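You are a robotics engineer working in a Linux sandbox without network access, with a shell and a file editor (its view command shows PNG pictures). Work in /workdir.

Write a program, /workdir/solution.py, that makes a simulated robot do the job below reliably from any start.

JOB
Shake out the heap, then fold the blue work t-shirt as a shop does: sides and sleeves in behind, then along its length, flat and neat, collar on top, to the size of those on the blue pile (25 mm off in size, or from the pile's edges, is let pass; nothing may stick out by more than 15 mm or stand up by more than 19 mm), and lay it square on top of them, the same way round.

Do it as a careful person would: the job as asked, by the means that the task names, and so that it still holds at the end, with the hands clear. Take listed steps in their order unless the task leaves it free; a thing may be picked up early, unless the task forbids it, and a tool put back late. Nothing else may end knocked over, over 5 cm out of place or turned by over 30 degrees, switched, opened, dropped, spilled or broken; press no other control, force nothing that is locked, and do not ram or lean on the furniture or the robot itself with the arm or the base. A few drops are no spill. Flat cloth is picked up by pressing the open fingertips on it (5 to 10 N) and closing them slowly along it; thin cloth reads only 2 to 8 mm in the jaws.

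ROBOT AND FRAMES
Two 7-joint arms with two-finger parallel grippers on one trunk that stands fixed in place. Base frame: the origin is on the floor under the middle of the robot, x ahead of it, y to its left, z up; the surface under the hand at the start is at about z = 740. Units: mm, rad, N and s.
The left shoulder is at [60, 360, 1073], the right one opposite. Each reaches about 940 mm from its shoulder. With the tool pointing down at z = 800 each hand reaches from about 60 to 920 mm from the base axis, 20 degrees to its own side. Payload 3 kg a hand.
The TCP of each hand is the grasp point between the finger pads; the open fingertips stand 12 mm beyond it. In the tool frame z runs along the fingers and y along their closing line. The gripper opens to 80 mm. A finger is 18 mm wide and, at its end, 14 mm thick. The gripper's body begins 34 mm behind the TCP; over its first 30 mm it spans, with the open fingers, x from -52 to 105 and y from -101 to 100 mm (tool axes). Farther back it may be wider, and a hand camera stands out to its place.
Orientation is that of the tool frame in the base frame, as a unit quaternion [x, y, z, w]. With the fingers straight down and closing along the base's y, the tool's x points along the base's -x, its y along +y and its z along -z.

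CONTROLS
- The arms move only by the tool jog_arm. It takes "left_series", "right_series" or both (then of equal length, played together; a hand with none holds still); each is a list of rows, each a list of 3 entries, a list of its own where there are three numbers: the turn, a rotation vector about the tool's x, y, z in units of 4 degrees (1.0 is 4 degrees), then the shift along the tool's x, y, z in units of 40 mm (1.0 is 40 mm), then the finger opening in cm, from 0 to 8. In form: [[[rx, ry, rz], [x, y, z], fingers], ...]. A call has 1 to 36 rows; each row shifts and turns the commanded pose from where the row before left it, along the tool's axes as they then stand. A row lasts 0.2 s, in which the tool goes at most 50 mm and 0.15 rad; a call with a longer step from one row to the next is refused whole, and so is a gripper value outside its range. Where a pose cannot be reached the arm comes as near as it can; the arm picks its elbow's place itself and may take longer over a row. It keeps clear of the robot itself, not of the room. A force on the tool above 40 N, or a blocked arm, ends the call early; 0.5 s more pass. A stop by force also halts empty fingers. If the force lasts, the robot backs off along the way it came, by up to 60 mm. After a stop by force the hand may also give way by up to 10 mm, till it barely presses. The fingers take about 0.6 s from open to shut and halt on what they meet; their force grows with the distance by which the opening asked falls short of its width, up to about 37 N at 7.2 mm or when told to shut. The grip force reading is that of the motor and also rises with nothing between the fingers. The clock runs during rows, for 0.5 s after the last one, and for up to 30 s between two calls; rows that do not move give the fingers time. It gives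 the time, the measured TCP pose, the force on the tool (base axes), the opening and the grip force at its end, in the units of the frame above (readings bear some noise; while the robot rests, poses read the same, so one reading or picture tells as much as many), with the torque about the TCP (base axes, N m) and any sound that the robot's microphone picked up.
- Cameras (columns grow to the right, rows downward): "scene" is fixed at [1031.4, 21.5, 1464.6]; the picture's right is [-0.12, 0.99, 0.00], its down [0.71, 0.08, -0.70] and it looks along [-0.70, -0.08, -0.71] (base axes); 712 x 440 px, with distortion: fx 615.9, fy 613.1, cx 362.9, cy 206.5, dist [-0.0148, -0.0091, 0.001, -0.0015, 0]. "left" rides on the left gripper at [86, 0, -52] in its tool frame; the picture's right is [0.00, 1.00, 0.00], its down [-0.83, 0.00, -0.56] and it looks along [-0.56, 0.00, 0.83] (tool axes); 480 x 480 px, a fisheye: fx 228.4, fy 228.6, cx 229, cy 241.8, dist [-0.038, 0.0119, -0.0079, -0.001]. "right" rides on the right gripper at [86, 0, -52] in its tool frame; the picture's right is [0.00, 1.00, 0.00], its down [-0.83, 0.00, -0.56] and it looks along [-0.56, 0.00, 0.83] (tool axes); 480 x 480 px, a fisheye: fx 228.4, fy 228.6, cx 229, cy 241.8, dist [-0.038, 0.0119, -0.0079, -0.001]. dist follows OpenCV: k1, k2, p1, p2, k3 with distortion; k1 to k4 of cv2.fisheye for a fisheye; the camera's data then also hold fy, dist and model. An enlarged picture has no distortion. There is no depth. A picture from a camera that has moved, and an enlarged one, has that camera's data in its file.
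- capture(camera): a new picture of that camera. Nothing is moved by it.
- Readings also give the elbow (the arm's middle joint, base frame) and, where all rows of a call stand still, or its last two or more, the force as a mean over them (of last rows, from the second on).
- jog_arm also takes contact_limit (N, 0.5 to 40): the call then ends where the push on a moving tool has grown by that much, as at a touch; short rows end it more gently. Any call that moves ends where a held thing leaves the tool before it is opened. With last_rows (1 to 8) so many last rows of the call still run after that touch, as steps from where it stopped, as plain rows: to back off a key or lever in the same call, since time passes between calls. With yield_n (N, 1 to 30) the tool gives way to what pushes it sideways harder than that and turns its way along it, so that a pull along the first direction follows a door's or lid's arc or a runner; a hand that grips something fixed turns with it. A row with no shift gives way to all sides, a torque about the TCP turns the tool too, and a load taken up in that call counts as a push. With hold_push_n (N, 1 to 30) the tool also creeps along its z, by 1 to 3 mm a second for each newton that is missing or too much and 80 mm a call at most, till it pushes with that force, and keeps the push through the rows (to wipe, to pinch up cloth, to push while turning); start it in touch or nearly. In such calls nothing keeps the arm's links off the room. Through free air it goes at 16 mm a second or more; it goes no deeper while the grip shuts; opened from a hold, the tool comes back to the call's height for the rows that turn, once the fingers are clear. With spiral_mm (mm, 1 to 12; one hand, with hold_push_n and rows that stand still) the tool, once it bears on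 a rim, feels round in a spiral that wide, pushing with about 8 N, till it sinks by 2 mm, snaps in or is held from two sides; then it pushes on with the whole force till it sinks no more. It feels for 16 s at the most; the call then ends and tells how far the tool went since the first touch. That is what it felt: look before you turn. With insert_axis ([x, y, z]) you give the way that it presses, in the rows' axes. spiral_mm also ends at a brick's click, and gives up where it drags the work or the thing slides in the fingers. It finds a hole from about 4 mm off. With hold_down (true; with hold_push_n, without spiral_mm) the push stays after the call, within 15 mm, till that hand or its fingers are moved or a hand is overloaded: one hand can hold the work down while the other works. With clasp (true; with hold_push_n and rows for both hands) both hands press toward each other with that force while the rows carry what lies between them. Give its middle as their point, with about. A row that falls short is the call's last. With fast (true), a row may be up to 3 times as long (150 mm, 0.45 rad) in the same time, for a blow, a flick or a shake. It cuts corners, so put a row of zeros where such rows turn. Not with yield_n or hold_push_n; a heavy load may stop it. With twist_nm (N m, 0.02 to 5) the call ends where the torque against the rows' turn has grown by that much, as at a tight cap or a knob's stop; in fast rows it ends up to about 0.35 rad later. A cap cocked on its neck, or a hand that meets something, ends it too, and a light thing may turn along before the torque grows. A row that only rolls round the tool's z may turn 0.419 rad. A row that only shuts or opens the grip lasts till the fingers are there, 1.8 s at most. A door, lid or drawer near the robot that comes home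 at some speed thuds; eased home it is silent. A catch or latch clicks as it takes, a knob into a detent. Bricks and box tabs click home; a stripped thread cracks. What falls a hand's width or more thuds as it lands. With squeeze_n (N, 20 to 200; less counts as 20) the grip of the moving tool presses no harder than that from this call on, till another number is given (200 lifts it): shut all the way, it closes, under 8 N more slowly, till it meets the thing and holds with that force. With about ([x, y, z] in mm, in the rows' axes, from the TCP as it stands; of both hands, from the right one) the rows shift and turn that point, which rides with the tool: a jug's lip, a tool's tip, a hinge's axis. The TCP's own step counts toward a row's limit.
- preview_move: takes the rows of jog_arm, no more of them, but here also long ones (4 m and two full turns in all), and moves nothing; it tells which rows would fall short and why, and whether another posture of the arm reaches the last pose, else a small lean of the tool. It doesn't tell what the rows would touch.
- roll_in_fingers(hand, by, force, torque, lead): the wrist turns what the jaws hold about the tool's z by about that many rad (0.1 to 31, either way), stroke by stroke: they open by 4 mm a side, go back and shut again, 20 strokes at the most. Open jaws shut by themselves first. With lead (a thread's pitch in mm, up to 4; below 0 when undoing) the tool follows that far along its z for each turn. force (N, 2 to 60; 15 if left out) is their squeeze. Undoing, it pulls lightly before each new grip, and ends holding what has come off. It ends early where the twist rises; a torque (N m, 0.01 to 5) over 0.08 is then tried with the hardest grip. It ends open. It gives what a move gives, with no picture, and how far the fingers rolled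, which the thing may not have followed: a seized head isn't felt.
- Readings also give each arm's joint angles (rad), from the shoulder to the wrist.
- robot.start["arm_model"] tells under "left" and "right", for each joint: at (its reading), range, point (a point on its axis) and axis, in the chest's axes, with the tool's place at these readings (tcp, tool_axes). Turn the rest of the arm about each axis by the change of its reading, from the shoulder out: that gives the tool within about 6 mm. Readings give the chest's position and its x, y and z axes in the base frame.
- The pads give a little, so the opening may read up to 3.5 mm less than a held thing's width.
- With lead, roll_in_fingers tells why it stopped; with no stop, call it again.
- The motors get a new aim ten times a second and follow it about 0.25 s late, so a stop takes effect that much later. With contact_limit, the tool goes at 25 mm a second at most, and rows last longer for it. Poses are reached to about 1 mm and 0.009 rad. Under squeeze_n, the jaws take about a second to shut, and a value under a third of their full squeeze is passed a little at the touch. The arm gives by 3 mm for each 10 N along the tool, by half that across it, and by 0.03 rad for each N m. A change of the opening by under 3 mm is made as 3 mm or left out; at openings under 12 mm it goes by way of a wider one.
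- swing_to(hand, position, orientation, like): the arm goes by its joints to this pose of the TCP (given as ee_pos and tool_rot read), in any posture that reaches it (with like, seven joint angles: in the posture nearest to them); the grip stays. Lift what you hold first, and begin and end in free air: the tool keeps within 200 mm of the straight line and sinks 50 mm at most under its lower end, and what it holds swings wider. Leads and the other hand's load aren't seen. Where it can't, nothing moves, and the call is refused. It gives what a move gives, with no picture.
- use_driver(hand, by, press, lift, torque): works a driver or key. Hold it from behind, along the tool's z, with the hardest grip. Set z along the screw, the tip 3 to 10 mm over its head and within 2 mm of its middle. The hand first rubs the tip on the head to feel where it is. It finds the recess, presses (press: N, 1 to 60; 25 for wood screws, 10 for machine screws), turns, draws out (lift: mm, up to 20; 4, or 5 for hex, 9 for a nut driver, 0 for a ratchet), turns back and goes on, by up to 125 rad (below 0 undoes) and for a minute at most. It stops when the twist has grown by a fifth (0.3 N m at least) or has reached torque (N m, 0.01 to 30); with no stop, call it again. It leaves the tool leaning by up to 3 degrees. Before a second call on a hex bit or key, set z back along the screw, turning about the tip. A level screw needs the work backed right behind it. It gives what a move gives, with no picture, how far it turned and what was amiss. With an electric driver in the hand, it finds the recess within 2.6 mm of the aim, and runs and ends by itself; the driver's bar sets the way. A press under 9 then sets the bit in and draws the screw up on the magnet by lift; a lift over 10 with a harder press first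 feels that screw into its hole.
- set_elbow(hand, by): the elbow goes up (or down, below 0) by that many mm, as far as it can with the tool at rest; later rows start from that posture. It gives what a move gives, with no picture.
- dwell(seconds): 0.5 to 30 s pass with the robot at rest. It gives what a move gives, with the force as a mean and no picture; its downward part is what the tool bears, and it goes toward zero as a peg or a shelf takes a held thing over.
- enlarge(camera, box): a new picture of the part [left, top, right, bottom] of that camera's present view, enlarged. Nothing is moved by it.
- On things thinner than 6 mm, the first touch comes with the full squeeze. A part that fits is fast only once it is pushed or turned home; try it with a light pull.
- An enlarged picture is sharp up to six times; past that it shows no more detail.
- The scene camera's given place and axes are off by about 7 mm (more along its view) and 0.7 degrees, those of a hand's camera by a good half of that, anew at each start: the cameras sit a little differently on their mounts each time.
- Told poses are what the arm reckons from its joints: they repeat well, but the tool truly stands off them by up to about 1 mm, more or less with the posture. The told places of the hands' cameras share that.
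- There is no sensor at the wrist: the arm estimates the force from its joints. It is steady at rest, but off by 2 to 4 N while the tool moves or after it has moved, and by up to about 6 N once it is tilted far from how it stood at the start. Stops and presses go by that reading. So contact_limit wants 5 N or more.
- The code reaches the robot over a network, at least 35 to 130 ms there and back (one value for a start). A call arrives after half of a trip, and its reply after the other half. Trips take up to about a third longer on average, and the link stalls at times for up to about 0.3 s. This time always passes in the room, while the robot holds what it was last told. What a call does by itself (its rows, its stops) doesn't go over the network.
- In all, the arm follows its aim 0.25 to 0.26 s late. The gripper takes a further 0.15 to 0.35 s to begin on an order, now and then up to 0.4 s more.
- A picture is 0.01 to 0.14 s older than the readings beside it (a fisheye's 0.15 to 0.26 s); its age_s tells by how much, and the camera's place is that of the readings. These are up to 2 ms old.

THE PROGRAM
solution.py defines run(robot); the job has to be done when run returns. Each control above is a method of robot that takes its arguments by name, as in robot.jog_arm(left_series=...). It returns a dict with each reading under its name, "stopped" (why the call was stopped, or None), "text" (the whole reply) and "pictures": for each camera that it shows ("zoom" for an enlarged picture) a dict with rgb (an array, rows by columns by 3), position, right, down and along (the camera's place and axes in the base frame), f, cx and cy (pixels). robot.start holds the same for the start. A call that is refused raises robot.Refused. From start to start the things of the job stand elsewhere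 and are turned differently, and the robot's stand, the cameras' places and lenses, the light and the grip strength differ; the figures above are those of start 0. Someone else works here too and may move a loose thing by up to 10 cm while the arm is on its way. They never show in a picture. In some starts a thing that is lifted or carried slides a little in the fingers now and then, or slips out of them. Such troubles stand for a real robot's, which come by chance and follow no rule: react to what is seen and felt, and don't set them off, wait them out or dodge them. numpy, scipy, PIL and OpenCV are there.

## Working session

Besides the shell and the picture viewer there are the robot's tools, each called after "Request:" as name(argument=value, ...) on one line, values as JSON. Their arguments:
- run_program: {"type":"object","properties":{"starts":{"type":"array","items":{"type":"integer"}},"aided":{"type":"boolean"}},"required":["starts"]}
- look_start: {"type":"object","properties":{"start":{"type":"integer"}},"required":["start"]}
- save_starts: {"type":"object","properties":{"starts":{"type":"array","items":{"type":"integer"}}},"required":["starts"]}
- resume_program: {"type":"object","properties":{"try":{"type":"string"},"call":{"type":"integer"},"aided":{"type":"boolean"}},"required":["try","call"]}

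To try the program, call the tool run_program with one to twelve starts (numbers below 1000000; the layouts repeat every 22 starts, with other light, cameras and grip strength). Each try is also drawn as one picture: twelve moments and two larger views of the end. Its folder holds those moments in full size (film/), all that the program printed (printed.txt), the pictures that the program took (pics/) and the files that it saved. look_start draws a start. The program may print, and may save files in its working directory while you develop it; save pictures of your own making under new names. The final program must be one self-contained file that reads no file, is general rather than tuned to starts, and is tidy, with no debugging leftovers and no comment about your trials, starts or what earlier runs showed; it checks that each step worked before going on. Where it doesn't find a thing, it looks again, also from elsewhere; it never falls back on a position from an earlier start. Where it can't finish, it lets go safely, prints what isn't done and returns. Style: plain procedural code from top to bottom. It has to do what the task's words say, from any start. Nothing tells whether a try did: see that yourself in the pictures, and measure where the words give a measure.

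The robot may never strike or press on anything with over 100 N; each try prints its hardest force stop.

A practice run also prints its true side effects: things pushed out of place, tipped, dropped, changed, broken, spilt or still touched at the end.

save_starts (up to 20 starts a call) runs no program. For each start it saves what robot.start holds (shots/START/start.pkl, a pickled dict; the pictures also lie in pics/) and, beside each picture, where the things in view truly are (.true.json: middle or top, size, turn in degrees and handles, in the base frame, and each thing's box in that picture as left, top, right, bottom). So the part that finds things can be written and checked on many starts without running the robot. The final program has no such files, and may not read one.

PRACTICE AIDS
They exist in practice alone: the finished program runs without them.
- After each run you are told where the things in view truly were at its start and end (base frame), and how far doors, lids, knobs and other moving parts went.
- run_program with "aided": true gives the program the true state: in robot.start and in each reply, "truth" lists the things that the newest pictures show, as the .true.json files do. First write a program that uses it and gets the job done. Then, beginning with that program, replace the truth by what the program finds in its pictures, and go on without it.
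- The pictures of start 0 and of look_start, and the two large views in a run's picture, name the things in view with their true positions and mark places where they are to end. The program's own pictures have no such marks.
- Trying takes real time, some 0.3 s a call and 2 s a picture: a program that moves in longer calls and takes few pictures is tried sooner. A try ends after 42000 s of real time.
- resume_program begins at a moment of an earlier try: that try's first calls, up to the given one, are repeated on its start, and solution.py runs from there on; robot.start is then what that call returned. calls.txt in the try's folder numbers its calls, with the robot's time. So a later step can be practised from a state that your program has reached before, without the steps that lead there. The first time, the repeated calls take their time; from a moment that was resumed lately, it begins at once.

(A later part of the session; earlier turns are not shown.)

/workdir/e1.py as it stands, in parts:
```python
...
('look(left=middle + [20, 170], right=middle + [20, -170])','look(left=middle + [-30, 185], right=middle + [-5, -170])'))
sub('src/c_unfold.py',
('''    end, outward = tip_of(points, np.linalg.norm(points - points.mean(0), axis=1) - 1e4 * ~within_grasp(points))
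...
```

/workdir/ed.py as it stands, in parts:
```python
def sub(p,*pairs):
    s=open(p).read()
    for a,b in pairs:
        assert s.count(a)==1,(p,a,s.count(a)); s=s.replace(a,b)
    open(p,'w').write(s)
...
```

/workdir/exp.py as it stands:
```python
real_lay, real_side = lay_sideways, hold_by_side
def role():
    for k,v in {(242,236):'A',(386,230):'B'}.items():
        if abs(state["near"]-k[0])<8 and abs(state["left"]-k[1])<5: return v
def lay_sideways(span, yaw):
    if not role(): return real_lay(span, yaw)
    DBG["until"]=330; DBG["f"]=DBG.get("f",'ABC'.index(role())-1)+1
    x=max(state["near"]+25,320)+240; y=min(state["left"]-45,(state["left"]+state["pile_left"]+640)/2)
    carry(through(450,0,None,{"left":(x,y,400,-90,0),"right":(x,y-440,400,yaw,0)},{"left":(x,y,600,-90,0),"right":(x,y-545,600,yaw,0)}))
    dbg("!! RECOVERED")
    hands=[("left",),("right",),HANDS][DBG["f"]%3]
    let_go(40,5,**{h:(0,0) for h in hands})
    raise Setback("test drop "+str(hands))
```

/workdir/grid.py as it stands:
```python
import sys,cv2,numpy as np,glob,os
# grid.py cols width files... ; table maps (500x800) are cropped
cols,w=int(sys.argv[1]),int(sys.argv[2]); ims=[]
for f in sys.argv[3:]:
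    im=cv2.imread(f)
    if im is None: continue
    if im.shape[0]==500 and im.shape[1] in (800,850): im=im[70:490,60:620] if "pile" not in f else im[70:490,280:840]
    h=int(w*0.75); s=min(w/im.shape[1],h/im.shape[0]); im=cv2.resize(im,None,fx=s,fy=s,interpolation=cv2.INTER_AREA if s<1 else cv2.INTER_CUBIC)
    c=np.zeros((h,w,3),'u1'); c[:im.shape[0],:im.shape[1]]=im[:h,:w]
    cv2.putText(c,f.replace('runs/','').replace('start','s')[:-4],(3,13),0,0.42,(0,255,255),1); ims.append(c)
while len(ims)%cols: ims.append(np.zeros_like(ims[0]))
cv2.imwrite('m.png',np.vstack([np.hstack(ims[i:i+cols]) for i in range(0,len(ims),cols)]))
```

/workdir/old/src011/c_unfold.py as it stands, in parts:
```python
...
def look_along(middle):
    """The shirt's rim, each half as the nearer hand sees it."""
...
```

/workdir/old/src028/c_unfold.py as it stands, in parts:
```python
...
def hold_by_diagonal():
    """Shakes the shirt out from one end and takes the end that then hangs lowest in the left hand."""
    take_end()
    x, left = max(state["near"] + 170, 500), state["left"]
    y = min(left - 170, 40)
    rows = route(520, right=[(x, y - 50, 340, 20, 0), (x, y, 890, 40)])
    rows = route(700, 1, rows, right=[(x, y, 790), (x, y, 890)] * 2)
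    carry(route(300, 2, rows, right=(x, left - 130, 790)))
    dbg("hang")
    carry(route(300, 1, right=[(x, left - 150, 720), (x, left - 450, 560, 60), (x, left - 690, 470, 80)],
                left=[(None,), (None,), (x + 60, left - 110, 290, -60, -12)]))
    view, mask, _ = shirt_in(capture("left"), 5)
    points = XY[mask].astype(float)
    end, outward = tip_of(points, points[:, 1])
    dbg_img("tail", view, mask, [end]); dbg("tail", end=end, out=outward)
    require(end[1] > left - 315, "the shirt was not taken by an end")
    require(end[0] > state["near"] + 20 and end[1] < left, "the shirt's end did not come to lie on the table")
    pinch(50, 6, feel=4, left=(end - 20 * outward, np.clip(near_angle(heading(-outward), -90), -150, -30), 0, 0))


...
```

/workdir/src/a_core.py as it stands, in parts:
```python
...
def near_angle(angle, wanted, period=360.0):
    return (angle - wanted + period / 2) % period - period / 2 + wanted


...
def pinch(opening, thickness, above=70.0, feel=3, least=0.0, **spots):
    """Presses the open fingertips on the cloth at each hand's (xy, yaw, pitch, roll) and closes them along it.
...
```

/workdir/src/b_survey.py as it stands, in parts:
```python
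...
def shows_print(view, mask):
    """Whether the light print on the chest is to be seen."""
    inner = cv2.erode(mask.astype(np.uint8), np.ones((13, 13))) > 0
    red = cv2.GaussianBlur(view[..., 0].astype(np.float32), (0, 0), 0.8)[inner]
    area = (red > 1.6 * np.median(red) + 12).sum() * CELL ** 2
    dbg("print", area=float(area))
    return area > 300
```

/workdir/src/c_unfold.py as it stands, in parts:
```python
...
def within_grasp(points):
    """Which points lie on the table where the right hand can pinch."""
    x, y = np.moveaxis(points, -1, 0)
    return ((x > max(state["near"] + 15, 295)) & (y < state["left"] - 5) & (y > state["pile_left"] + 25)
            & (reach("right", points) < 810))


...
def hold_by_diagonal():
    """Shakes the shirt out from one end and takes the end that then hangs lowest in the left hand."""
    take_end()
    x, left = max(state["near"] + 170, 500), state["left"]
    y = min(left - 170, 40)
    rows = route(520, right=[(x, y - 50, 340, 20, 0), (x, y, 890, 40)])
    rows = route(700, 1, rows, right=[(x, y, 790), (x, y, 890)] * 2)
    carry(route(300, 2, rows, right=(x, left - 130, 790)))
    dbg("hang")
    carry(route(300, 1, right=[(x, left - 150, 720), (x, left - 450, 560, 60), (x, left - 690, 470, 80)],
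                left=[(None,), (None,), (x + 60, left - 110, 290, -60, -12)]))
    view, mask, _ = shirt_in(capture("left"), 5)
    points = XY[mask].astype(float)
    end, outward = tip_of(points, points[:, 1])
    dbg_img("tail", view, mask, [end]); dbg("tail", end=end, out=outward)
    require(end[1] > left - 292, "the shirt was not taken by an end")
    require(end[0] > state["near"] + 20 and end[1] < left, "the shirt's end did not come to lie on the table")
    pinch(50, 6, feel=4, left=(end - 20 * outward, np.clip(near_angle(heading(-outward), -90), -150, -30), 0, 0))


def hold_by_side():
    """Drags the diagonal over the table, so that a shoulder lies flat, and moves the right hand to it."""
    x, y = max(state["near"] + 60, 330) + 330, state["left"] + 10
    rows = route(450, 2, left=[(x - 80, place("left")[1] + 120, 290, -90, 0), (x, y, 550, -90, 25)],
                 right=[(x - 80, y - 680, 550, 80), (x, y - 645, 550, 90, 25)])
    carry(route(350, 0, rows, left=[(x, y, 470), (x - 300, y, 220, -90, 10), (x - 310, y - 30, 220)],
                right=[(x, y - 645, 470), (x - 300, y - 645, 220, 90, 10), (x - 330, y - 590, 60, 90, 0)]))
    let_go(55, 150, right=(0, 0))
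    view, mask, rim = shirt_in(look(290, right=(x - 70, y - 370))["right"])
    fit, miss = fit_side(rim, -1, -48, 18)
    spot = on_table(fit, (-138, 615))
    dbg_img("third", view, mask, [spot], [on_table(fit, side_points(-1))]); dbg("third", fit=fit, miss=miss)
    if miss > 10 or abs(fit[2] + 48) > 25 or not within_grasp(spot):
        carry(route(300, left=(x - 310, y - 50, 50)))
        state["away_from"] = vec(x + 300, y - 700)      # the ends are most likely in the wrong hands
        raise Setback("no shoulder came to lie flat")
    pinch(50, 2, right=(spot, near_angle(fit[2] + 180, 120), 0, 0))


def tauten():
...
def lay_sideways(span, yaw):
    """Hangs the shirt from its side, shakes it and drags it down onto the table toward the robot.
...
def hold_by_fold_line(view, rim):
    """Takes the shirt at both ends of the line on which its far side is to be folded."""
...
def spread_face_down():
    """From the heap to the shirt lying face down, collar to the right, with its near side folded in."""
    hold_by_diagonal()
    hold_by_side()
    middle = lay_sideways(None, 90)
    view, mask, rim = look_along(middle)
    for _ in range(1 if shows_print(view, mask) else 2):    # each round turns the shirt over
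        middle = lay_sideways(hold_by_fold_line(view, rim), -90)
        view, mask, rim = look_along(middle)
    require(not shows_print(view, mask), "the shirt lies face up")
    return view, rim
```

```bash
cd /workdir && cat src/d_fold.py src/e_pile.py
```

```text
# ---------------------------------------------------------------- folding

def crease_of(rim):
    """The near edge of the shirt: a point on it, the way to the collar and the way across."""
    near = [rim[np.abs(rim[:, 1] - y) < 5] for y in np.arange(rim[:, 1].min() + 70, rim[:, 1].max() - 40, 10)]
    edge = [points[np.argmin(points[:, 0])] for points in near if (points[:, 0] < rim[:, 0].min() + 130).any()]
    require(len(edge) > max(10, 0.4 * len(near)), "the shirt's near edge is not in view")
    point, up = fit_line(np.array(edge))
    up = -up * np.sign(up[1])
    require(abs(heading(up) + 90) < 12, "the shirt lies askew")
    return point, up, turned(up, 90)


def fold_far_side(view, rim):
    """Folds the far side and its sleeve over the back of the shirt; gives the middle of the strip."""
    fit, miss = fit_side(rim, -1, -90, 30)
    crease, up, out = crease_of(rim)
    breadth = state["breadth"]
    corner = corner_of(rim, out - up) + 14 * (up - out)
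    sleeve = on_table(fit, (-338, 503))
    sleeve -= np.clip(reach("right", sleeve) - 770, 0, 40) * out
    dbg_img("facedown", view, None, [sleeve, corner, crease], [on_table(fit, side_points(-1))]); dbg("facedown", fit=fit, miss=miss, hemwidth=(corner - crease) @ out + 14, armpit=(on_table(fit, SIDE[6] * [-1, 1]) - crease) @ out, crease=crease, up=heading(up))
    require(miss < 12 and abs((corner - crease) @ out + 14 - HALF_BODY - breadth / 2) < 45,
            "the near side was not folded in straight")
    pinch(45, 2, left=(corner, heading(up), 0, 0), right=(sleeve, heading(-up), 0, 0))
    goals = {}
    for hand, spot, spare in (("left", corner, 30), ("right", sleeve, 45)):
        start = (spot - crease) @ out
        end = 2 * breadth - start + spare   # the fingers gather some cloth, and the fold takes some
        rise = (start - end) / 2
        goals[hand] = [(*(spot + share * (end - start) * out), height) for share, height in
                       ((0.2, 0.55 * rise), (0.5, 0.85 * rise), (0.8, 0.55 * rise + 8), (1, 18))]
    carry(route(220, **goals))
    let_go(24, left=-35 * out, right=-35 * out)
    return vec(crease[0] + breadth / 2, (rim[:, 1].min() + rim[:, 1].max()) / 2)


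def strip_frame(rim):
    """The frame of a folded strip, its rim as (along, across) in that frame, and its two sides from hem to collar."""
    crease, up, out = crease_of(rim)
    along, across = (rim - crease) @ up, (rim - crease) @ out
    stations = np.linspace(along.min() + 30, along.max() - 65, 8)
    cuts = [across[np.abs(along - station) < 10] for station in stations]
    require(all(len(cut) for cut in cuts), "the shirt's sides are not in view")
    return (crease, up, out), along, across, np.array([(cut.min(), cut.max()) for cut in cuts])


def fold_length(middle, collar_y):
    """Draws the strip by its hem until the collar is at collar_y, and lays the hem over onto the shoulders."""
    view, _, rim = look_along(middle + [45, 0], 7)
    (crease, up, out), along, across, sides = strip_frame(rim)
    widths = np.ptp(sides, axis=1)
    length, breadth = state["pile_size"][0], state["breadth"]
    dbg_img("strip", view); dbg("strip", widths=widths, length=np.ptp(along), crease=crease, up=heading(up))
    require(np.abs(widths - breadth).max() < 35 and abs(np.ptp(along) - LENGTH) < 40,
            "the sides were not folded in straight")
    spots, half = {}, max(widths[0] / 2 - 23, 107)
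    for hand, offset, pitch in (("right", -half, NEAR_PITCH), ("left", half, FAR_PITCH)):
        side = sides[0].mean() + offset
        edge = along[np.abs(across - side) < 8].min()
        spots[hand] = (crease + side * out + (edge + 15) * up, heading(out), pitch, -6)
    span = np.linalg.norm(spots["left"][0] - spots["right"][0])
    start = (spots["left"][0] + spots["right"][0]) / 2
    x = max((crease + along.max() * up + sides[-1].mean() * out)[0], state["near"] + breadth / 2)

    def both(xy, height, yaw=0.0, roll=0.0):
        return in_line("right", "left", span, xy, height, yaw, roll)

    move(500, **hover(50, 200, left=spots["left"]))     # out of the right hand's way
    pinch(50, 5, **spots)
    limit = SHOULDER["right"][1] + np.sqrt(800 ** 2 - (x - span / 2 - SHOULDER["right"][0]) ** 2)
    y = min(collar_y + 440, limit)
    height = 330 + collar_y + 440 - y
    carry(through(250, 1, None, both(start, 40, heading(out)), both((start + [x, y]) / 2, 0.6 * height),
                  both(vec(x, y), height)))
    for _ in range(3):
        view, mask, rim = shirt_in(capture("right"), 8)
        short = collar_y - rim[:, 1].min()
        dbg_img("drawn", view, mask); dbg("drawn", short=short, y=y, height=height)
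        if short < 8 or height > 440:
            break
        step = min(short, limit - y)
        y, height = y + step, min(height + short - step, 450)
        carry(through(200, 1, None, both(vec(x, y), height)))
    top = collar_y - short
    carry(through(250, 1, None, both(vec(x, top + length + 10), 270), both(vec(x, top + 230), 190)))
    view, mask, rim = shirt_in(capture("right"), 3)
    tip = rim[:, 1].min()
    side = rim[(np.abs(rim[:, 1] - tip - 125) < 50) & (rim[:, 0] < x - 70), 0]
    require(len(side) > 20 and abs(tip - top) < 50, "the shoulders were not found")
    end, back = vec(np.median(side) + widths[-3:].mean() / 2, tip + 80), vec(0, 1)
    dbg_img("aim", view, mask, [end]); dbg("aim", end=end, x=x, tip=tip, top=top)
    carry(through(160, 0, None, both(end + 70 * back, 120, 0, 5), both(end + 15 * back, 55, 0, 10),
                  both(end, 24, 0, 13)))
    let_go(30, left=-45 * back, right=-45 * back)
    dbg("folded")
    move(500, left=[place("left") + [0, 60, 80]], right=[place("right") + [30, -130, 60], (560, -480, 300, 0, 0, 80, 0)])
    return end + 80 * back


def measure_packet(middle):
    """The spots on the shoulders of the folded shirt, its yaw and the y of its collar."""
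    view, mask, rim = shirt_in(look(300, left=middle)["left"], 14)
    (crease, up, out), along, across, sides = strip_frame(rim)
    size = vec(np.ptp(along), np.median(np.ptp(sides, axis=1)))
    dbg_img("packet", view, mask); dbg("packet", size=size, widths=np.ptp(sides, axis=1), mids=sides.mean(1), up=heading(up))
    droop = np.clip(rim[:, 1].min() + state["pile_size"][0] - state["left"], 0, 35)     # over the table's end
    require((np.abs(size - state["pile_size"]) < [28 + droop, 28]).all(), "the folded shirt has the wrong size")
    spots = {}
    for hand, offset in (("left", -107), ("right", 107)):
        side = np.median(sides.mean(1)) + offset
        spots[hand] = crease + side * out + (along[np.abs(across - side) < 6].max() - 26) * up
    dbg("ends", left=spots["left"], right=spots["right"])
    return spots, heading(out), rim[:, 1].min()


# ---------------------------------------------------------------- onto the pile

def laying_reach(centre, yaw):
    """How far the left hand has to reach to lay the shirt on a pile that stands so."""
    return reach("left", centre + turned([125, 110], yaw))


def pile_station(collar_y):
    """The middle and yaw that bring the pile beside a folded shirt with its collar there.

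    A pushed board slides square to its edge, so it can go along an arc and come back the same way."""
    home, home_yaw, breadth = state["pile"], state["pile_yaw"], state["pile_size"][1]
    options = []
    for bend in range(-12, 23, 2):
        centre = home
        for _ in range(3):
            corners = vec(0, breadth) + max(state["near"], 300) - centre[0]
            y = collar_y - breadth / 2 - 75 - np.max(corners * np.tan(np.radians(home_yaw + bend)))
            centre = vec(home[0] - (y - home[1]) * np.tan(np.radians(home_yaw + bend / 2)), y)
        nearest = min((centre + turned([-175, side], home_yaw + bend))[0] for side in (-110, 110))
        cost = laying_reach(centre, home_yaw + bend) + 3 * max(300 - nearest, 0) + abs(bend)
        options.append((cost, centre, home_yaw + bend))
    return min(options, key=lambda option: option[0])[1:]


def collar_station():
    """Where the folded shirt's collar has to lie for the left hand to reach over the pile beside it."""
    last = min(state["left"] + 60 - state["pile_size"][0], -70)
    return next((y for y in np.arange(-180, last, 5) if laying_reach(*pile_station(y)) < 815), last)


def find_board(height):
    """The middle and yaw of the pile as it stands now."""
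    centre, yaw, _ = find_pile(state["pile_now"], height)
    state["pile_now"] = centre
    mark_pile(centre, yaw)
    return centre, yaw


def push_board(goal, side, pitch, height):
    """Pushes the board by its left (side 1) or right (side -1) edge along an arc; gives the pile's middle and yaw."""
    centre, yaw = find_board(height)
    for _ in range(4):
        distance = side * (centre - goal) @ turned([0, 1], yaw)
        if distance < 12:
            break
        bend = np.clip(2 * (heading(side * (centre - goal)) - 90 - yaw), -distance / 11, distance / 11)
        distance /= np.cos(np.radians(bend / 2))
        path = []
        for share, gap in [(0, 30)] + [(share, 4) for share in np.linspace(0, 1, 7)] + [(1, 35)]:
            middle = centre - turned([0, side * share * distance], yaw + share * bend / 2)
            spots = middle + turned([(-along, side * (BOARD_EDGE + gap)) for along in range(0, 121, 5)], yaw + share * bend)
            spot = spots[np.argmin(np.maximum(reach("right", spots), 772))]
            path.append((*spot, 4.2, yaw + share * bend - 90 * side, pitch, 80, 0))
        above = (*path[0][:2], height + 110, *path[0][3:])
        untwist("right", above, max(side, 0))
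        move(500, right=above)
        with suppress(Setback):     # the next look tells how far the board went
            move(200, right=(None, None, 18))
            play(route(100, right=path[0]), contact_limit=20)
            state["pile_now"] = goal
            play(route(130, 0, route(80, right=path[1]), right=path[2:]))
        move(300, right=(None, None, height + 130))
        centre, yaw = find_board(height)
    dbg_result(); dbg("pushed", off=centre - goal, yaw=yaw, home_yaw=state["pile_yaw"])
    require(np.linalg.norm(centre - goal) < 40, "the board did not go where it was pushed")
    return centre, yaw


def lay_on_pile(spots, yaw, centre, pile_yaw):
    """Lifts the folded shirt by its shoulders, turns its front to the robot and lays it away over the pile."""
    span = np.linalg.norm(spots["left"] - spots["right"])
    start = (spots["left"] + spots["right"]) / 2

    def both(xy, height, yaw, roll=0.0):
        return in_line("left", "right", span, xy, height, yaw, roll)

    pinch(70, 7, 110, least=4.5, left=(spots["left"], yaw, NEAR_PITCH, 11), right=(spots["right"], yaw, FAR_PITCH, 11))
    state["on_pile"] = True
    back, up, across = turned([0, 1], yaw), turned([1, 0], pile_yaw), pile_yaw - 90
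    fold = centre + turned([-state["pile_size"][0] / 2 - 8, 3], pile_yaw)
    hang = LENGTH / 2 - 69      # less the collar and the part that the fingers have gathered
    clear = hang + PILE_TOP + 45
    carry(through(200, 1, None, both(start + 20 * back, 100, yaw), both(start + 80 * back, 230, yaw - 10),
                  both(start + 120 * back, clear, yaw - 35), both((start + fold) / 2 + [0, 40], clear, across + 15),
                  both(fold - 15 * up, clear, across)))
    dbg("over", "scene", "right")
    end = fold + (hang + 31) * up
    carry(through(120, 0, None, both(fold - 15 * up, PILE_TOP + hang + 20, across),
                  both(fold + 0.33 * hang * up, PILE_TOP + 0.92 * hang, across),
                  both(fold + 0.66 * hang * up, PILE_TOP + 0.66 * hang, across), both(end - 45 * up, PILE_TOP + 105, across, -5),
                  both(end - 12 * up, PILE_TOP + 45, across, -10), both(end, PILE_TOP + 14, across, -15)))
    dbg("down")
    let_go(30, 120, left=45 * up, right=45 * up)
    move(500, left=(480, 250, 330, 0, 0, 80, 0))
```

```bash
cd /workdir && cat src/f_run.py src/z_dbg.py; cat build.sh sm.sh ed.py
```

```text
# ---------------------------------------------------------------- smoothing and checking

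ON_PILE = CELL * np.moveaxis(np.mgrid[115:-116:-1, 100:-101:-1], 0, -1)     # (along, across) from the pile's middle
INNER = (np.abs(ON_PILE - [9, 0]) < [147, 122]).all(-1)


def agreement(pictures, points):
    """How well the grain of the cloth matches between the pictures at these points; -1 where one shows no cloth."""
    grains, empty = [], False
    for picture in pictures:
        rgb, seen = sample(picture, points)
        light = np.log(rgb.sum(2, dtype=np.float32) + 20)
        grain = cv2.GaussianBlur(light, (0, 0), 0.8) - cv2.GaussianBlur(light, (0, 0), 3)
        grain = np.clip(grain, -0.05, 0.05) * cv2.erode(seen.astype(np.uint8), np.ones((15, 15)))
        grains.append(grain / (np.sqrt(cv2.GaussianBlur(grain ** 2, (0, 0), 4)) + 0.002))
        empty = empty | seen & ~rgb.any(2)
    count = np.count_nonzero(grains, 0)
    pairs = np.sum(grains, 0) ** 2 - np.sum(np.square(grains), 0)
    return np.where(empty, -1, cv2.GaussianBlur(pairs / np.maximum(count * (count - 1), 6), (0, 0), 6))


def scan_pile(centre, yaw):
    """The heights of the pile's top, the cells of its outline and those of its print, from six close views."""
    pictures = []
    for offset in ((-75, 95), (-60, 10), (-85, -100), (70, -85), (85, -20), (60, 90)):
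        picture = look(250, right=centre + turned(offset, yaw))["right"]
        cloth = tidy(ndimage.binary_closing(blueness(picture["rgb"]) > 0.2, iterations=6), 5)
        pictures.append(dict(picture, rgb=picture["rgb"] * cloth[..., None], raw=picture["rgb"]))
    xy, levels = centre + turned(ON_PILE, yaw), PILE_TOP + np.arange(-24, 74, 2.0)
    scores = np.array([agreement(pictures, at_height(xy, level)) for level in levels])
    heights = ndimage.grey_opening(ndimage.median_filter(levels[np.argmax(scores, 0)], 11), 9)
    outline = largest(scores[np.searchsorted(levels, np.median(heights[INNER]) - 8)] > -1)
    views, seen = map(np.array, zip(*(sample(picture, np.dstack([xy, TABLE + heights])) for picture in pictures)))
    red = views[..., 0].sum(0) / np.maximum(seen.sum(0), 1)
    printed = (red > 1.6 * np.median(red[INNER]) + 12) & (np.abs(ON_PILE) < [100, 118]).all(-1)
    dbg_scan(pictures, centre, yaw, heights, outline, printed, views.sum(0) / np.maximum(seen.sum(0), 1)[..., None])
    require(printed.sum() * CELL ** 2 > 500, "the topmost shirt does not lie face up")
    return heights, outline, printed


def print_line(printed, across):
    """How far along the pile the line of the print runs, so far out from the middle."""
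    points = ON_PILE[printed]
    return np.polyval(np.polyfit(points[:, 1], points[:, 0], 1), across)


def tug(spot, distance, yaw):
    """Strokes the cloth at the spot on the pile toward the collar."""
    move(500, right=[(*spot, PILE_TOP + 80, yaw, 0, 14, 0), (None, None, PILE_TOP + 35)])
    move(90, right=(None, None, PILE_TOP + 16))
    press(["right"], 5, [14] * 5, [measured("right")[1].inv().apply([*turned([distance / 5, 0], yaw), 0])] * 5)
    move(200, right=(None, None, PILE_TOP + 80))


def pat(centre, yaw, heights, collar):
    """Pats the shirt down where it stands highest, and brushes the tips of the collar outward."""
    left_over, spots = np.where(INNER, heights, 0), []
    while left_over.max() > 20 and len(spots) < 14:
        spot = np.clip(ON_PILE.reshape(-1, 2)[np.argmax(left_over)], [-150, -95], [130, 95])
        spots.append((spot, max(9, 0.5 * left_over.max() - 7), 0))
        left_over[(np.abs(ON_PILE - spot) < [36, 62]).all(-1)] = 0
    spots = sorted(spots, key=lambda s: heading(s[0]) % 360) + [(vec(collar - 35, side), 10, 45) for side in (-76, 76)]
    high, rows = PILE_TOP + heights[INNER].max() + 22, None
    move(500, right=(*(centre + turned(spots[0][0], yaw)), high + 30, yaw, 0, 30, 0))
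    for spot, low, brush in spots:
        rows = route(220, 0, rows, right=(*(centre + turned(spot, yaw)), high))
        rows = route(130, 1, rows, right=[(None, None, PILE_TOP + low), centre + turned(spot + [brush, 0], yaw)])
        rows = route(160, 0, rows, right=(None, None, high))
    with suppress(Setback):     # a lump that does not give shows in the next scan
        play(rows)
    move(300, right=(None, None, high + 60))


def smooth_out(centre, yaw, bare):
    """Draws the shoulders out and pats the shirt flat, then compares it with the scan of the bare pile."""
    base, sides = np.median(bare[0][INNER]) + 6, vec(-100, 100)
    for rounds in range(5):
        heights, outline, printed = scan_pile(centre, yaw)
        top, shorts = heights[INNER].max() - base, print_line(bare[2], sides) - print_line(printed, sides)
        dbg("smooth", base=base, top=top, median=np.median(heights[INNER]) - base, shorts=shorts, shift=ON_PILE[printed].mean(0) - ON_PILE[bare[2]].mean(0), box=np.r_[ON_PILE[outline].min(0), ON_PILE[outline].max(0)]); dbg_result()
        require(top < 66, "the shirt is bunched up")
        if rounds == 4 or rounds and top < 27 + 3 * rounds and shorts.max() < 10:
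            break
        for side, short in zip(sides, shorts):
            if short > 7 and rounds < 3:
                tug(centre + turned([print_line(printed, side) + 100, side], yaw), min(1.4 * short + 4, 45), yaw)
        pat(centre, yaw, heights - base, print_line(printed, 0) + 160)
    shirt, pile = ON_PILE[outline], ON_PILE[bare[1]]
    require(heights[INNER].max() - np.median(heights[INNER]) < 19, "the shirt does not lie flat on the pile")
    require(np.abs([shirt.min(0) - pile.min(0), shirt.max(0) - pile.max(0), shorts]).max() < 25,
            "the shirt does not lie square on the pile")


# ---------------------------------------------------------------- the job

def trail(hand):
    """Lifts the shirt with one hand and trails it down over the table, so that its lowest end lies free."""
    left = state["left"] - 125
    right = min(max(state["left"] - 500, state["pile_left"] + 140), left)
    start, end = (min(left, 40), right) if hand == "right" else (max(right, -200), left)
    near, far = max(state["near"] + 130, 420), state["near"] + 390
    move(350, **{hand: [(None, None, max(place(hand)[2], 450)), (near, start, 700, 0, 0, 0, 0),
                        (far, end, 300), (far - 60, end, 90)]})
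    state["away_from"] = vec(far - 30, end)


def put_down():
    """Lays down whatever the hands hold, lets go and draws them clear."""
    for hand in HANDS:
        take_up(hand)
    with suppress(Setback):
        for hand, other in (HANDS, HANDS[::-1]):
            if holds(hand) and place(hand)[2] > 120:
                let_go(60, 10, **{other: (0, 0)})
                park(other)
                trail(hand)
                state["on_pile"] = False
    with suppress(Setback):
        let_go(60, 60, left=(0, 0), right=(0, 0))
    for hand in sorted(HANDS, key=lambda h: place(h)[0]):
        with suppress(Setback):
            park(hand)


def return_board():
    """Pushes the board back to where it stood."""
    if state["board_moved"]:
        push_board(state["pile"], 1, 9, PILE_TOP + 20 * state["on_pile"])
        state.update(board_moved=False, pile_bound=0.0)


def clear_pile():
    """Takes a badly laid shirt off the pile again."""
    with suppress(Setback):     # the fingers catch nothing on the bare pile
        pinch(60, PILE_TOP + 20, 150, feel=7, left=(state["pile_now"] + [20, 110], 0, 0, 0))
        carry(route(250, left=(None, None, 300)))
    put_down()
    state["on_pile"] = False


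def fold_onto_pile():
    """Does the whole job once, from the shirt as it lies."""
    if state["on_pile"]:
        clear_pile()
    return_board()
    middle = fold_length(fold_far_side(*spread_face_down()), collar_station())
    collar_y = measure_packet(middle)[2]
    state["pile_bound"] = collar_y - 15
    move(500, left=(480, 300, 330, 0, 0, 80, 0))
    state["pile"], state["pile_yaw"] = find_board(PILE_TOP)
    state["board_moved"] = True
    centre, pile_yaw = push_board(pile_station(min(collar_y, -60))[0], -1, 4, PILE_TOP)
    bare = scan_pile(centre, pile_yaw)
    move(500, right=(560, -480, 300, 0, 0, 80, 0))
    spots, yaw, _ = measure_packet(middle)
    move(500, left=(420, 200, 300, 0, 0, 80, 0))
    lay_on_pile(spots, yaw, centre, pile_yaw)
    smooth_out(centre, pile_yaw, bare)


def keep_trying(step, tries, until=np.inf):
    """Repeats a step until it works, within so many tries and that time; gives what went wrong last, if anything."""
    for _ in range(tries):
        try:
            step()
            return None
        except (Setback, ValueError, IndexError, cv2.error) as setback:
            problem = str(setback)
            print("Setback:", problem)
            dbg_setback(setback)
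            put_down()
        if state["reply"]["time"] > until:
            break
    return problem


def run(robot):
    begin(robot)
    problem = keep_trying(survey, 3) or keep_trying(fold_onto_pile, 20, DBG["until"])
    if problem:
        print("Not done: the shirt does not lie neatly folded on the pile;", problem)
    problem = keep_trying(return_board, 3)
    if problem:
        print("Not done: the pile's board is not back in its place;", problem)
    for hand in HANDS:
        with suppress(Setback):
            park(hand)
    dbg("end")
import time, pickle
DBG={"t0":time.time(),"n":0,"k":0,"until":200,"force":22,"speed":120}
def log(*a):
    with open("log.txt","a") as f: print(*a,file=f)
def truth():
    for t in state["reply"].get("truth", []):
        if t["name"].startswith("blue work"): DBG["truth"]=t
    return DBG.get("truth")
def thing(name):
    return [(ints(t["centre"]),t["yaw"]+90) for t in state["reply"].get("truth",[]) if name in t["name"]]
def ints(v): return np.round(np.asarray(v,float)).astype(int).tolist()
def dbg_keep(pictures):
    DBG["k"]+=1; pickle.dump((pictures,{k:v for k,v in state.items() if k not in ("robot","reply")},state["reply"].get("truth")),open(f"k{DBG['k']:02d}.pkl","wb"))
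def dbg_reply(paths):
    r=state["reply"]; s=f"   jog t={r['time']:.1f} rows={len(next(iter(paths.values())))}"
    for h in paths:
        p,R=state["pose"][h]; q,Q=measured(h)
        s+=f" | {h[0]} {ints(q)} err={ints(q-p)} {np.degrees((R.inv()*Q).magnitude()):.1f}deg F={ints(r[h+'_force'])} w={width(h)} q={np.round(r[h+'_joint angles'],1).tolist()}"
    extra=[l for l in r["text"].split("\n") if l and not l.startswith(("time","left_","right_","chest","left joints","right joints")) and "so far" not in l]
    log(s, "!! "+r["stopped"] if r["stopped"] else "", *["!! "+e for e in extra if e!=r["stopped"]])
def dbg(tag,*cams, **kw):
    r=state["reply"]; t=truth()
    log(f"[{tag}] t={r['time']:.1f} wall={time.time()-DBG['t0']:.0f}", *[f"{k}={np.round(np.asarray(v,float),1).tolist() if isinstance(v,(np.ndarray,float,np.floating)) else v}" for k,v in kw.items()], *([ "own",ints(t["own_corners"]),"neck",ints(t["neck"]),"top",t["top_z"],"open",t["lies_open"]] if t else []))
    for c in cams: dbg_img(tag.split()[-1]+"_"+c, state["robot"].capture(camera=c)["pictures"][c]["rgb"])
def dbg_setback(e):
    import traceback
    if not isinstance(e,Setback): log("!! "+traceback.format_exc())
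    dbg("!! setback "+str(e)[:150]+" setback","scene")
def dbg_result():
    t=truth(); T=[x for x in state["reply"].get("truth",[]) if "folded blue" in x["name"] and x["centre"][2]>770]
    if t and T and state["on_pile"]:
        c,y=np.array(T[0]["centre"][:2]),T[0]["yaw"]+90; L=lambda p: ints(turned(np.array(p)[...,:2]-c,-y))
        log(f"[TRUE] t={state['reply']['time']:.1f} top={t['top_z']-787} centre={L(t['centre'])} corners={L(t['corners'])} hem/cuffs={L(t['own_corners'])} neck={L(t['neck'])}")
def dbg_scan(P,c,yaw,h,outline,printed,col):
    DBG["s"]=DBG.get("s",0)+1; pickle.dump((P,c,state["reply"].get("truth"),yaw),open(f"views_pile{DBG['s']}.pkl","wb"))
    h=h-PILE_TOP; im=cv2.applyColorMap(np.clip(h/55*255,0,255).astype('u1'),cv2.COLORMAP_JET); im[~outline]//=4
    im=cv2.resize(im,None,fx=2,fy=2,interpolation=0); col=cv2.resize(np.clip(col[...,::-1]*1.3,0,255).astype('u1'),None,fx=2,fy=2,interpolation=cv2.INTER_CUBIC)
    for r in range(10,231,15):
        for k in range(10,201,15):
            if outline[r,k]: cv2.putText(im,str(int(h[r,k])),(2*k-8,2*r+4),0,0.4,(0,0,0),1)
    im[cv2.resize(printed.astype('u1'),None,fx=2,fy=2,interpolation=0)>0]=255
    for i in (im,col): cv2.rectangle(i,(61,56),(341,406),(255,255,255),1)
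    cv2.imwrite(f"scan{DBG['s']}.png",np.vstack([col,im]))
def dbg_img(tag,rgb,mask=None,pts=(),lines=()):
    im=np.ascontiguousarray(rgb[...,::-1]); DBG["n"]+=1
    px=lambda p:(int(round((MAP_Y-p[1])/CELL)),int(round((MAP_X-p[0])/CELL)))
    if mask is not None: cv2.drawContours(im,cv2.findContours(mask.astype("u1"),cv2.RETR_EXTERNAL,cv2.CHAIN_APPROX_NONE)[0],-1,(0,255,0),1)
    for p in pts: cv2.circle(im,px(p),3,(0,0,255),-1)
    for l in lines: cv2.polylines(im,[np.array([px(p) for p in l])],False,(0,255,255),1)
    cv2.imwrite(f"d{DBG['n']:02d}_{tag}.png",im)
#!/bin/bash
cat src/[a-x]_*.py src/z_dbg.py exp.py > solution.py && python3 -m py_compile solution.py && date
#!/bin/bash
# sm.sh NNN starts...
r=$1; shift
for s in "$@"; do echo "== $s"; grep -hE "^\[(TRUE|smooth|packet|tail|third|strip|facedown|!!)|!!" runs/${r}_start$s/log.txt | sed -e 's/ own .*//; s/, /,/g; s/ wall=[0-9]*//; s/ mids=[^ ]*//; s/ crease=[^ ]*//; s/\([0-9]\)\.[0-9]\([],]\)/\1\2/g; s/ q=[^ ]*//g' | awk '/^\[packet/{if(p++%2==0)next} {print}' | cut -c1-230; done
def sub(p,*pairs):
    s=open(p).read()
    for a,b in pairs:
        assert s.count(a)==1,(p,a,s.count(a)); s=s.replace(a,b)
    open(p,'w').write(s)
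def cut(p,a,b,new=''):
    s=open(p).read(); i=s.index(a); j=s.index(b,i) if b else len(s); open(p,'w').write(s[:i]+new+s[j:])
```

```bash
cd /workdir && grep -hE "^\[" runs/029_start13/log.txt | sed -E 's/ wall=[0-9]*//; s/^(\[[a-zA-Z ]*\] t=[0-9.]*).*( own .*)/\1\2/' | cut -c1-200 | head -60; python3 -c "
import json
d=json.load(open('shots/0/pics/000_scene.true.json')) 
print(json.dumps(d)[:3500])"
```

```text
[calibrate] t=6.9 own [[479, 103, 744], [513, -1, 742], [360, 81, 752], [549, 81, 741]] neck [468, -104, 744] top 885.0 open 0.12
[calibrate] t=6.9 own [[479, 103, 744], [513, -1, 742], [360, 81, 752], [549, 81, 741]] neck [468, -104, 744] top 885.0 open 0.12
[pile] t=8.2 own [[479, 103, 744], [513, -1, 742], [360, 81, 752], [549, 81, 741]] neck [468, -104, 744] top 885.0 open 0.12
[survey] t=8.2 own [[479, 103, 744], [513, -1, 742], [360, 81, 752], [549, 81, 741]] neck [468, -104, 744] top 885.0 open 0.12
[heap] t=13.5 own [[479, 103, 744], [513, -1, 742], [360, 81, 752], [549, 81, 741]] neck [468, -104, 744] top 885.0 open 0.12
[close] t=15.0 own [[479, 103, 744], [513, -1, 742], [360, 81, 752], [549, 81, 741]] neck [468, -104, 744] top 885.0 open 0.12
[pinched] t=26.5 own [[479, 103, 744], [513, -1, 742], [357, 71, 755], [549, 81, 741]] neck [468, -104, 744] top 884.0 open 0.11
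[hang] t=32.0 own [[561, 196, 804], [490, 123, 1020], [486, 96, 1527], [452, 134, 908]] neck [530, 208, 1258] top 1556.0 open 0.06
[tail] t=36.7 own [[585, -4, 752], [509, -257, 761], [490, -478, 1224], [446, -164, 752]] neck [416, -431, 920] top 1237.0 open 0.19
[pinched] t=42.5 own [[583, 4, 753], [509, -256, 761], [490, -478, 1224], [446, -164, 752]] neck [418, -434, 919] top 1237.0 open 0.19
[third] t=52.9 own [[359, 240, 957], [489, 10, 741], [291, -398, 741], [654, 22, 741]] neck [507, -319, 742] top 979.0 open 0.46
[pinched] t=64.2 own [[359, 240, 958], [489, 10, 741], [290, -399, 741], [655, 1, 741]] neck [532, -305, 742] top 979.0 open 0.45
[span] t=67.1 own [[571, 206, 1344], [573, 176, 939], [517, -364, 837], [580, -315, 1155]] neck [571, -436, 1199] top 1360.0 open 0.15
[span] t=68.0 own [[571, 206, 1344], [566, 169, 937], [525, -371, 840], [576, -319, 1161]] neck [573, -449, 1203] top 1361.0 open 0.14
[span] t=69.5 own [[572, 206, 1343], [564, 162, 937], [533, -377, 840], [584, -321, 1166]] neck [572, -463, 1201] top 1360.0 open 0.13
[laid] t=76.5 own [[331, 206, 773], [719, 163, 742], [791, -377, 741], [477, -323, 746]] neck [440, -472, 742] top 791.0 open 0.78
[print] t=81.9 own [[333, 206, 752], [719, 163, 742], [791, -377, 741], [477, -322, 745]] neck [441, -472, 742] top 773.0 open 0.8
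[open] t=81.9 own [[333, 206, 752], [719, 163, 742], [791, -377, 741], [477, -322, 745]] neck [441, -472, 742] top 773.0 open 0.8
[line] t=81.9 own [[333, 206, 752], [719, 163, 742], [791, -377, 741], [477, -322, 745]] neck [441, -472, 742] top 773.0 open 0.8
[pinched] t=92.9 own [[357, 204, 753], [692, 164, 752], [780, -394, 742], [490, -321, 747]] neck [463, -476, 742] top 769.0 open 0.77
[laid] t=101.0 own [[676, 208, 743], [393, 190, 760], [509, -365, 751], [786, -336, 741]] neck [430, -464, 742] top 768.0 open 0.74
[open] t=111.9 own [[676, 208, 743], [396, 189, 760], [511, -364, 749], [786, -336, 741]] neck [434, -466, 742] top 760.0 open 0.75
[line] t=111.9 own [[676, 208, 743], [396, 189, 760], [511, -364, 749], [786, -336, 741]] neck [434, -466, 742] top 760.0 open 0.75
[pinched] t=123.5 own [[655, 209, 742], [415, 188, 759], [524, -362, 750], [773, -348, 742]] neck [456, -469, 742] top 763.0 open 0.71
[laid] t=131.9 own [[388, 199, 760], [681, 182, 742], [793, -354, 743], [505, -359, 750]] neck [442, -473, 742] top 771.0 open 0.76
[print] t=137.7 own [[398, 195, 757], [681, 182, 742], [793, -354, 743], [507, -358, 749]] neck [446, -474, 742] top 759.0 open 0.77
[facedown] t=137.7 own [[398, 195, 757], [681, 182, 742], [793, -354, 743], [507, -358, 749]] neck [446, -474, 742] top 759.0 open 0.77
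[pinched] t=148.2 own [[413, 194, 757], [670, 180, 743], [803, -353, 748], [518, -354, 749]] neck [458, -471, 742] top 759.0 open 0.76
[strip] t=160.8 own [[413, 194, 756], [534, 182, 756], [398, -338, 758], [518, -355, 745]] neck [458, -471, 742] top 769.0 open 0.55
[pinched] t=173.6 own [[399, 207, 759], [538, 191, 765], [398, -324, 758], [517, -345, 745]] neck [455, -461, 742] top 771.0 open 0.54
[drawn] t=177.0 own [[383, 300, 1078], [515, 271, 1087], [398, -47, 758], [517, -64, 745]] neck [460, -184, 742] top 1091.0 open 0.4
[drawn] t=178.6 own [[383, 338, 1082], [515, 306, 1093], [398, -15, 758], [518, -34, 745]] neck [459, -153, 742] top 1096.0 open 0.4
[drawn] t=179.6 own [[384, 346, 1081], [516, 321, 1089], [398, -15, 758], [518, -33, 745]] neck [459, -153, 742] top 1094.0 open 0.41
[aim] t=181.9 own [[386, 70, 951], [520, 38, 948], [398, -15, 758], [518, -33, 745]] neck [459, -153, 742] top 955.0 open 0.31
[folded] t=190.0 own [[397, -126, 754], [537, -124, 752], [397, -22, 750], [517, -35, 745]] neck [459, -153, 742] top 792.0 open 0.29
[packet] t=193.2 own [[397, -126, 754], [537, -124, 752], [397, -22, 750], [517, -35, 745]] neck [459, -153, 742] top 792.0 open 0.29
[ends] t=193.2 own [[397, -126, 754], [537, -124, 752], [397, -22, 750], [517, -35, 745]] neck [459, -153, 742] top 792.0 open 0.29
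[pile] t=200.3 own [[397, -126, 754], [537, -124, 752], [397, -22, 750], [517, -35, 745]] neck [459, -153, 742] top 792.0 open 0.29
[pile] t=201.6 own [[397, -126, 754], [537, -124, 752], [397, -22, 750], [517, -35, 745]] neck [459, -153, 742] top 792.0 open 0.29
[pile] t=214.4 own [[397, -126, 754], [537, -124, 752], [397, -22, 750], [517, -35, 745]] neck [459, -153, 742] top 792.0 open 0.29
[pushed] t=214.4 own [[397, -126, 754], [537, -124, 752], [397, -22, 750], [517, -35, 745]] neck [459, -153, 742] top 792.0 open 0.29
[packet] t=228.0 own [[397, -126, 754], [537, -124, 752], [397, -22, 750], [517, -35, 745]] neck [459, -153, 742] top 792.0 open 0.29
[ends] t=228.0 own [[397, -126, 754], [537, -124, 752], [397, -22, 750], [517, -35, 745]] neck [459, -153, 742] top 792.0 open 0.29
[pinched] t=239.3 own [[399, -113, 767], [540, -124, 762], [397, -31, 749], [517, -46, 745]] neck [459, -135, 753] top 788.0 open 0.26
[over] t=245.3 own [[254, -327, 1116], [253, -464, 1115], [263, -329, 988], [254, -436, 996]] neck [237, -386, 1105] top 1125.0 open 0.07
[down] t=250.4 own [[575, -325, 835], [568, -469, 818], [472, -333, 794], [472, -435, 798]] neck [553, -388, 821] top 835.0 open 0.25
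[smooth] t=269.6 own [[606, -332, 805], [593, -464, 804], [472, -333, 794], [472, -435, 798]] neck [604, -392, 806] top 830.0 open 0.28
[TRUE] t=269.6 top=43.0 centre=[-14, 0] corners=[[-169, 142], [-163, -146], [153, -128], [154, 141]] hem/cuffs=[[148, 56], [137, -77], [14, 52], [16, -50]] neck=[147, -4]
[smooth] t=321.0 own [[611, -334, 794], [603, -463, 798], [475, -333, 794], [481, -436, 799]] neck [625, -392, 799] top 822.0 open 0.28
[TRUE] t=321.0 top=35.0 centre=[-4, -1] corners=[[-155, 142], [-154, -149], [160, -129], [159, 142]] hem/cuffs=[[152, 54], [146, -75], [16, 52], [24, -51]] neck=[167, -4]
[pile] t=323.5 own [[611, -334, 794], [603, -463, 798], [475, -333, 794], [481, -436, 799]] neck [625, -392, 799] top 822.0 open 0.28
[pile] t=342.0 own [[626, -649, 794], [623, -778, 798], [490, -654, 794], [500, -757, 799]] neck [642, -706, 799] top 822.0 open 0.29
[TRUE] t=342.0 top=35.0 centre=[-4, -2] corners=[[-153, 142], [-155, -148], [160, -131], [159, 140]] hem/cuffs=[[153, 52], [145, -77], [17, 51], [23, -52]] neck=[167, -6]
[pushed] t=342.0 own [[626, -649, 794], [623, -778, 798], [490, -654, 794], [500, -757, 799]] neck [642, -706, 799] top 822.0 open 0.29
[end] t=345.8 own [[626, -649, 794], [623, -778, 798], [490, -654, 794], [500, -757, 799]] neck [642, -706, 799] top 822.0 open 0.29
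{"time_s": 0.0, "things": [{"name": "blue work t-shirt", "centre": [649.0, -9.0, 784.0], "corners": [[495.0, 41.0, 747.0], [556.0, -104.0, 742.0], [730.0, -65.0, 802.0], [712.0, 87.0, 743.0]], "top_z": 885.0, "own_corners": [[631.0, 84.0, 744.0], [669.0, -18.0, 742.0], [513.0, 58.0, 752.0], [702.0, 65.0, 741.0]], "lies_open": 0.12, "neck": [628.0, -123.0, 744.0], "box": [286, 295, 459, 443]}]}
```

View /workdir/start0/pics/000_scene.png

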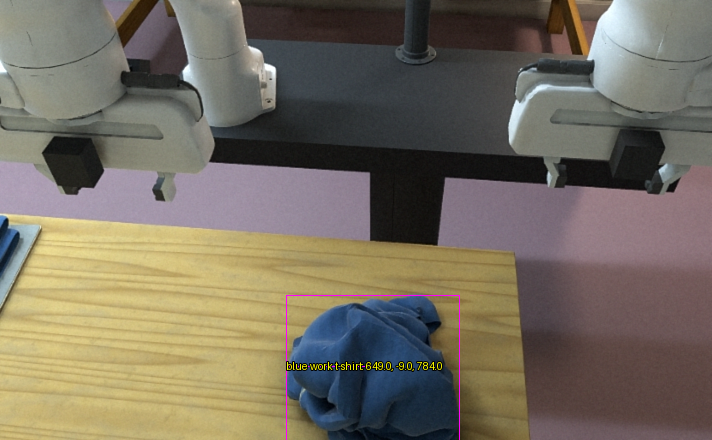

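```bash
cd /workdir && cp -r src old/src029 && cp exp.py exp029.py && : > exp.py && python3 - <<'E'
from ed import *
sub('src/f_run.py',
("rounds and top < 27 + 3 * rounds and shorts.max() < 10:","rounds and top < 27 + 3 * rounds and shorts.max() < 14:"),
("if short > 7 and rounds < 3:","if short > 14 and rounds < 3:"),
("min(1.4 * short + 4, 45)","min(0.7 * short - 4 + 6 * rounds, 45)"))
sub('src/c_unfold.py',
("left - 292","left - 315"),
("if miss > 10 or abs(fit[2] + 48) > 25 or not within_grasp(spot):","if miss > 10 or np.linalg.norm(fit[:2] - [x - 588, y - 68]) > 75 or not within_grasp(spot):"),
('''so that a shoulder lies flat, and moves the right hand to it."""''','''so that a shoulder lies flat, and moves the right hand to it.

    Gives whether the shoulder lay face up."""'''),
("    pinch(50, 2, right=(spot, near_angle(fit[2] + 180, 120), 0, 0))\n","    pinch(50, 2, right=(spot, near_angle(fit[2] + 180, 120), 0, 0))\n    return shows_print(view, mask)\n"),
('''    hold_by_side()
    middle = lay_sideways(None, 90)
    view, mask, rim = look_along(middle)
    for _ in range(1 if shows_print(view, mask) else 2):    # each round turns the shirt over
''','''    face_up = hold_by_side()
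    view, mask, rim = look_along(lay_sideways(None, 90))
    for _ in range(2 if face_up else 1):    # each laying turns the shirt over
'''),
('''        middle = lay_sideways(hold_by_fold_line(view, rim), -90)
        view, mask, rim = look_along(middle)
''','''        view, mask, rim = look_along(lay_sideways(hold_by_fold_line(view, rim), -90))
'''))
E
for f in runs/02[3-9]_*/log.txt; do python3 - "$f" <<'E'
import sys,re
s=open(sys.argv[1]).read()
m=re.search(r"\[survey\].*?near=([\d.]+) left=([\d.]+)",s)
if m:
  n,l=map(float,m.groups()); x=max(n+60,330)+330; y=l+10
  for t in re.finditer(r"\[third\] t=([\d.]+).*?fit=\[([-\d.]+), ([-\d.]+), ([-\d.]+)\] miss=([\d.]+)",s):
    T,a,b,c,ms=map(float,t.groups()); print(sys.argv[1][5:17],T,round(a-x+588),round(b-y+68),c,ms)
E
done; python3 grid.py 4 480 runs/029_start{4,12,13,21}/d*_third.png runs/028_start{0,19}/d*_third.png runs/029_start5/d*_third.png
```

```text
025_start0/l 52.4 880 -16 -136.2 7.0
025_start19/ 50.9 939 -9 -135.7 5.2
025_start3/l 53.7 919 -13 -135.0 3.3
025_start4/l 53.0 877 -17 -135.9 5.9
025_start5/l 53.7 967 -9 -136.9 4.2
025_start8/l 56.4 877 3 -134.2 3.7
026_start0/l 62.4 -1 10 -46.9 4.4
026_start11/ 49.8 0 9 -47.5 6.1
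026_start19/ 52.7 0 0 -47.2 5.5
026_start4/l 57.5 4 4 -48.2 4.5
026_start5/l 53.3 -11 12 -46.8 4.9
026_start8/l 62.8 0 -3 -46.7 4.4
027_start0/l 53.0 -18 -2 -45.1 5.8
027_start15/ 248.3 16 174 -64.5 15.1
027_start19/ 56.3 3 -2 -47.9 7.7
027_start20/ 57.2 -4 12 -47.5 5.0
027_start4/l 52.1 -15 0 -46.5 6.4
027_start8/l 60.0 18 17 -49.1 3.3
028_start0/l 51.0 -1 14 -47.5 7.3
028_start12/ 59.5 1 17 -48.1 5.4
028_start15/ 53.1 7 0 -48.1 4.4
028_start15/ 179.4 -68 -345 -6.2 10.3
028_start16/ 57.7 9 10 -48.4 4.8
028_start16/ 145.6 -55 133 -49.5 14.7
028_start19/ 53.8 2 3 -47.9 5.0
028_start5/l 56.1 -3 6 -46.2 5.1
028_start5/l 301.1 -54 144 -48.5 14.8
029_start12/ 58.5 5 5 -47.4 5.2
029_start13/ 52.9 -10 -6 -45.2 5.3
029_start16/ 55.0 -2 0 -47.2 6.3
029_start16/ 134.1 -82 112 -51.2 9.5
029_start21/ 47.6 -4 16 -48.5 5.2
029_start4/l 58.2 -5 4 -46.8 5.0
029_start5/l 97.8 21 -22 -44.5 4.6
```

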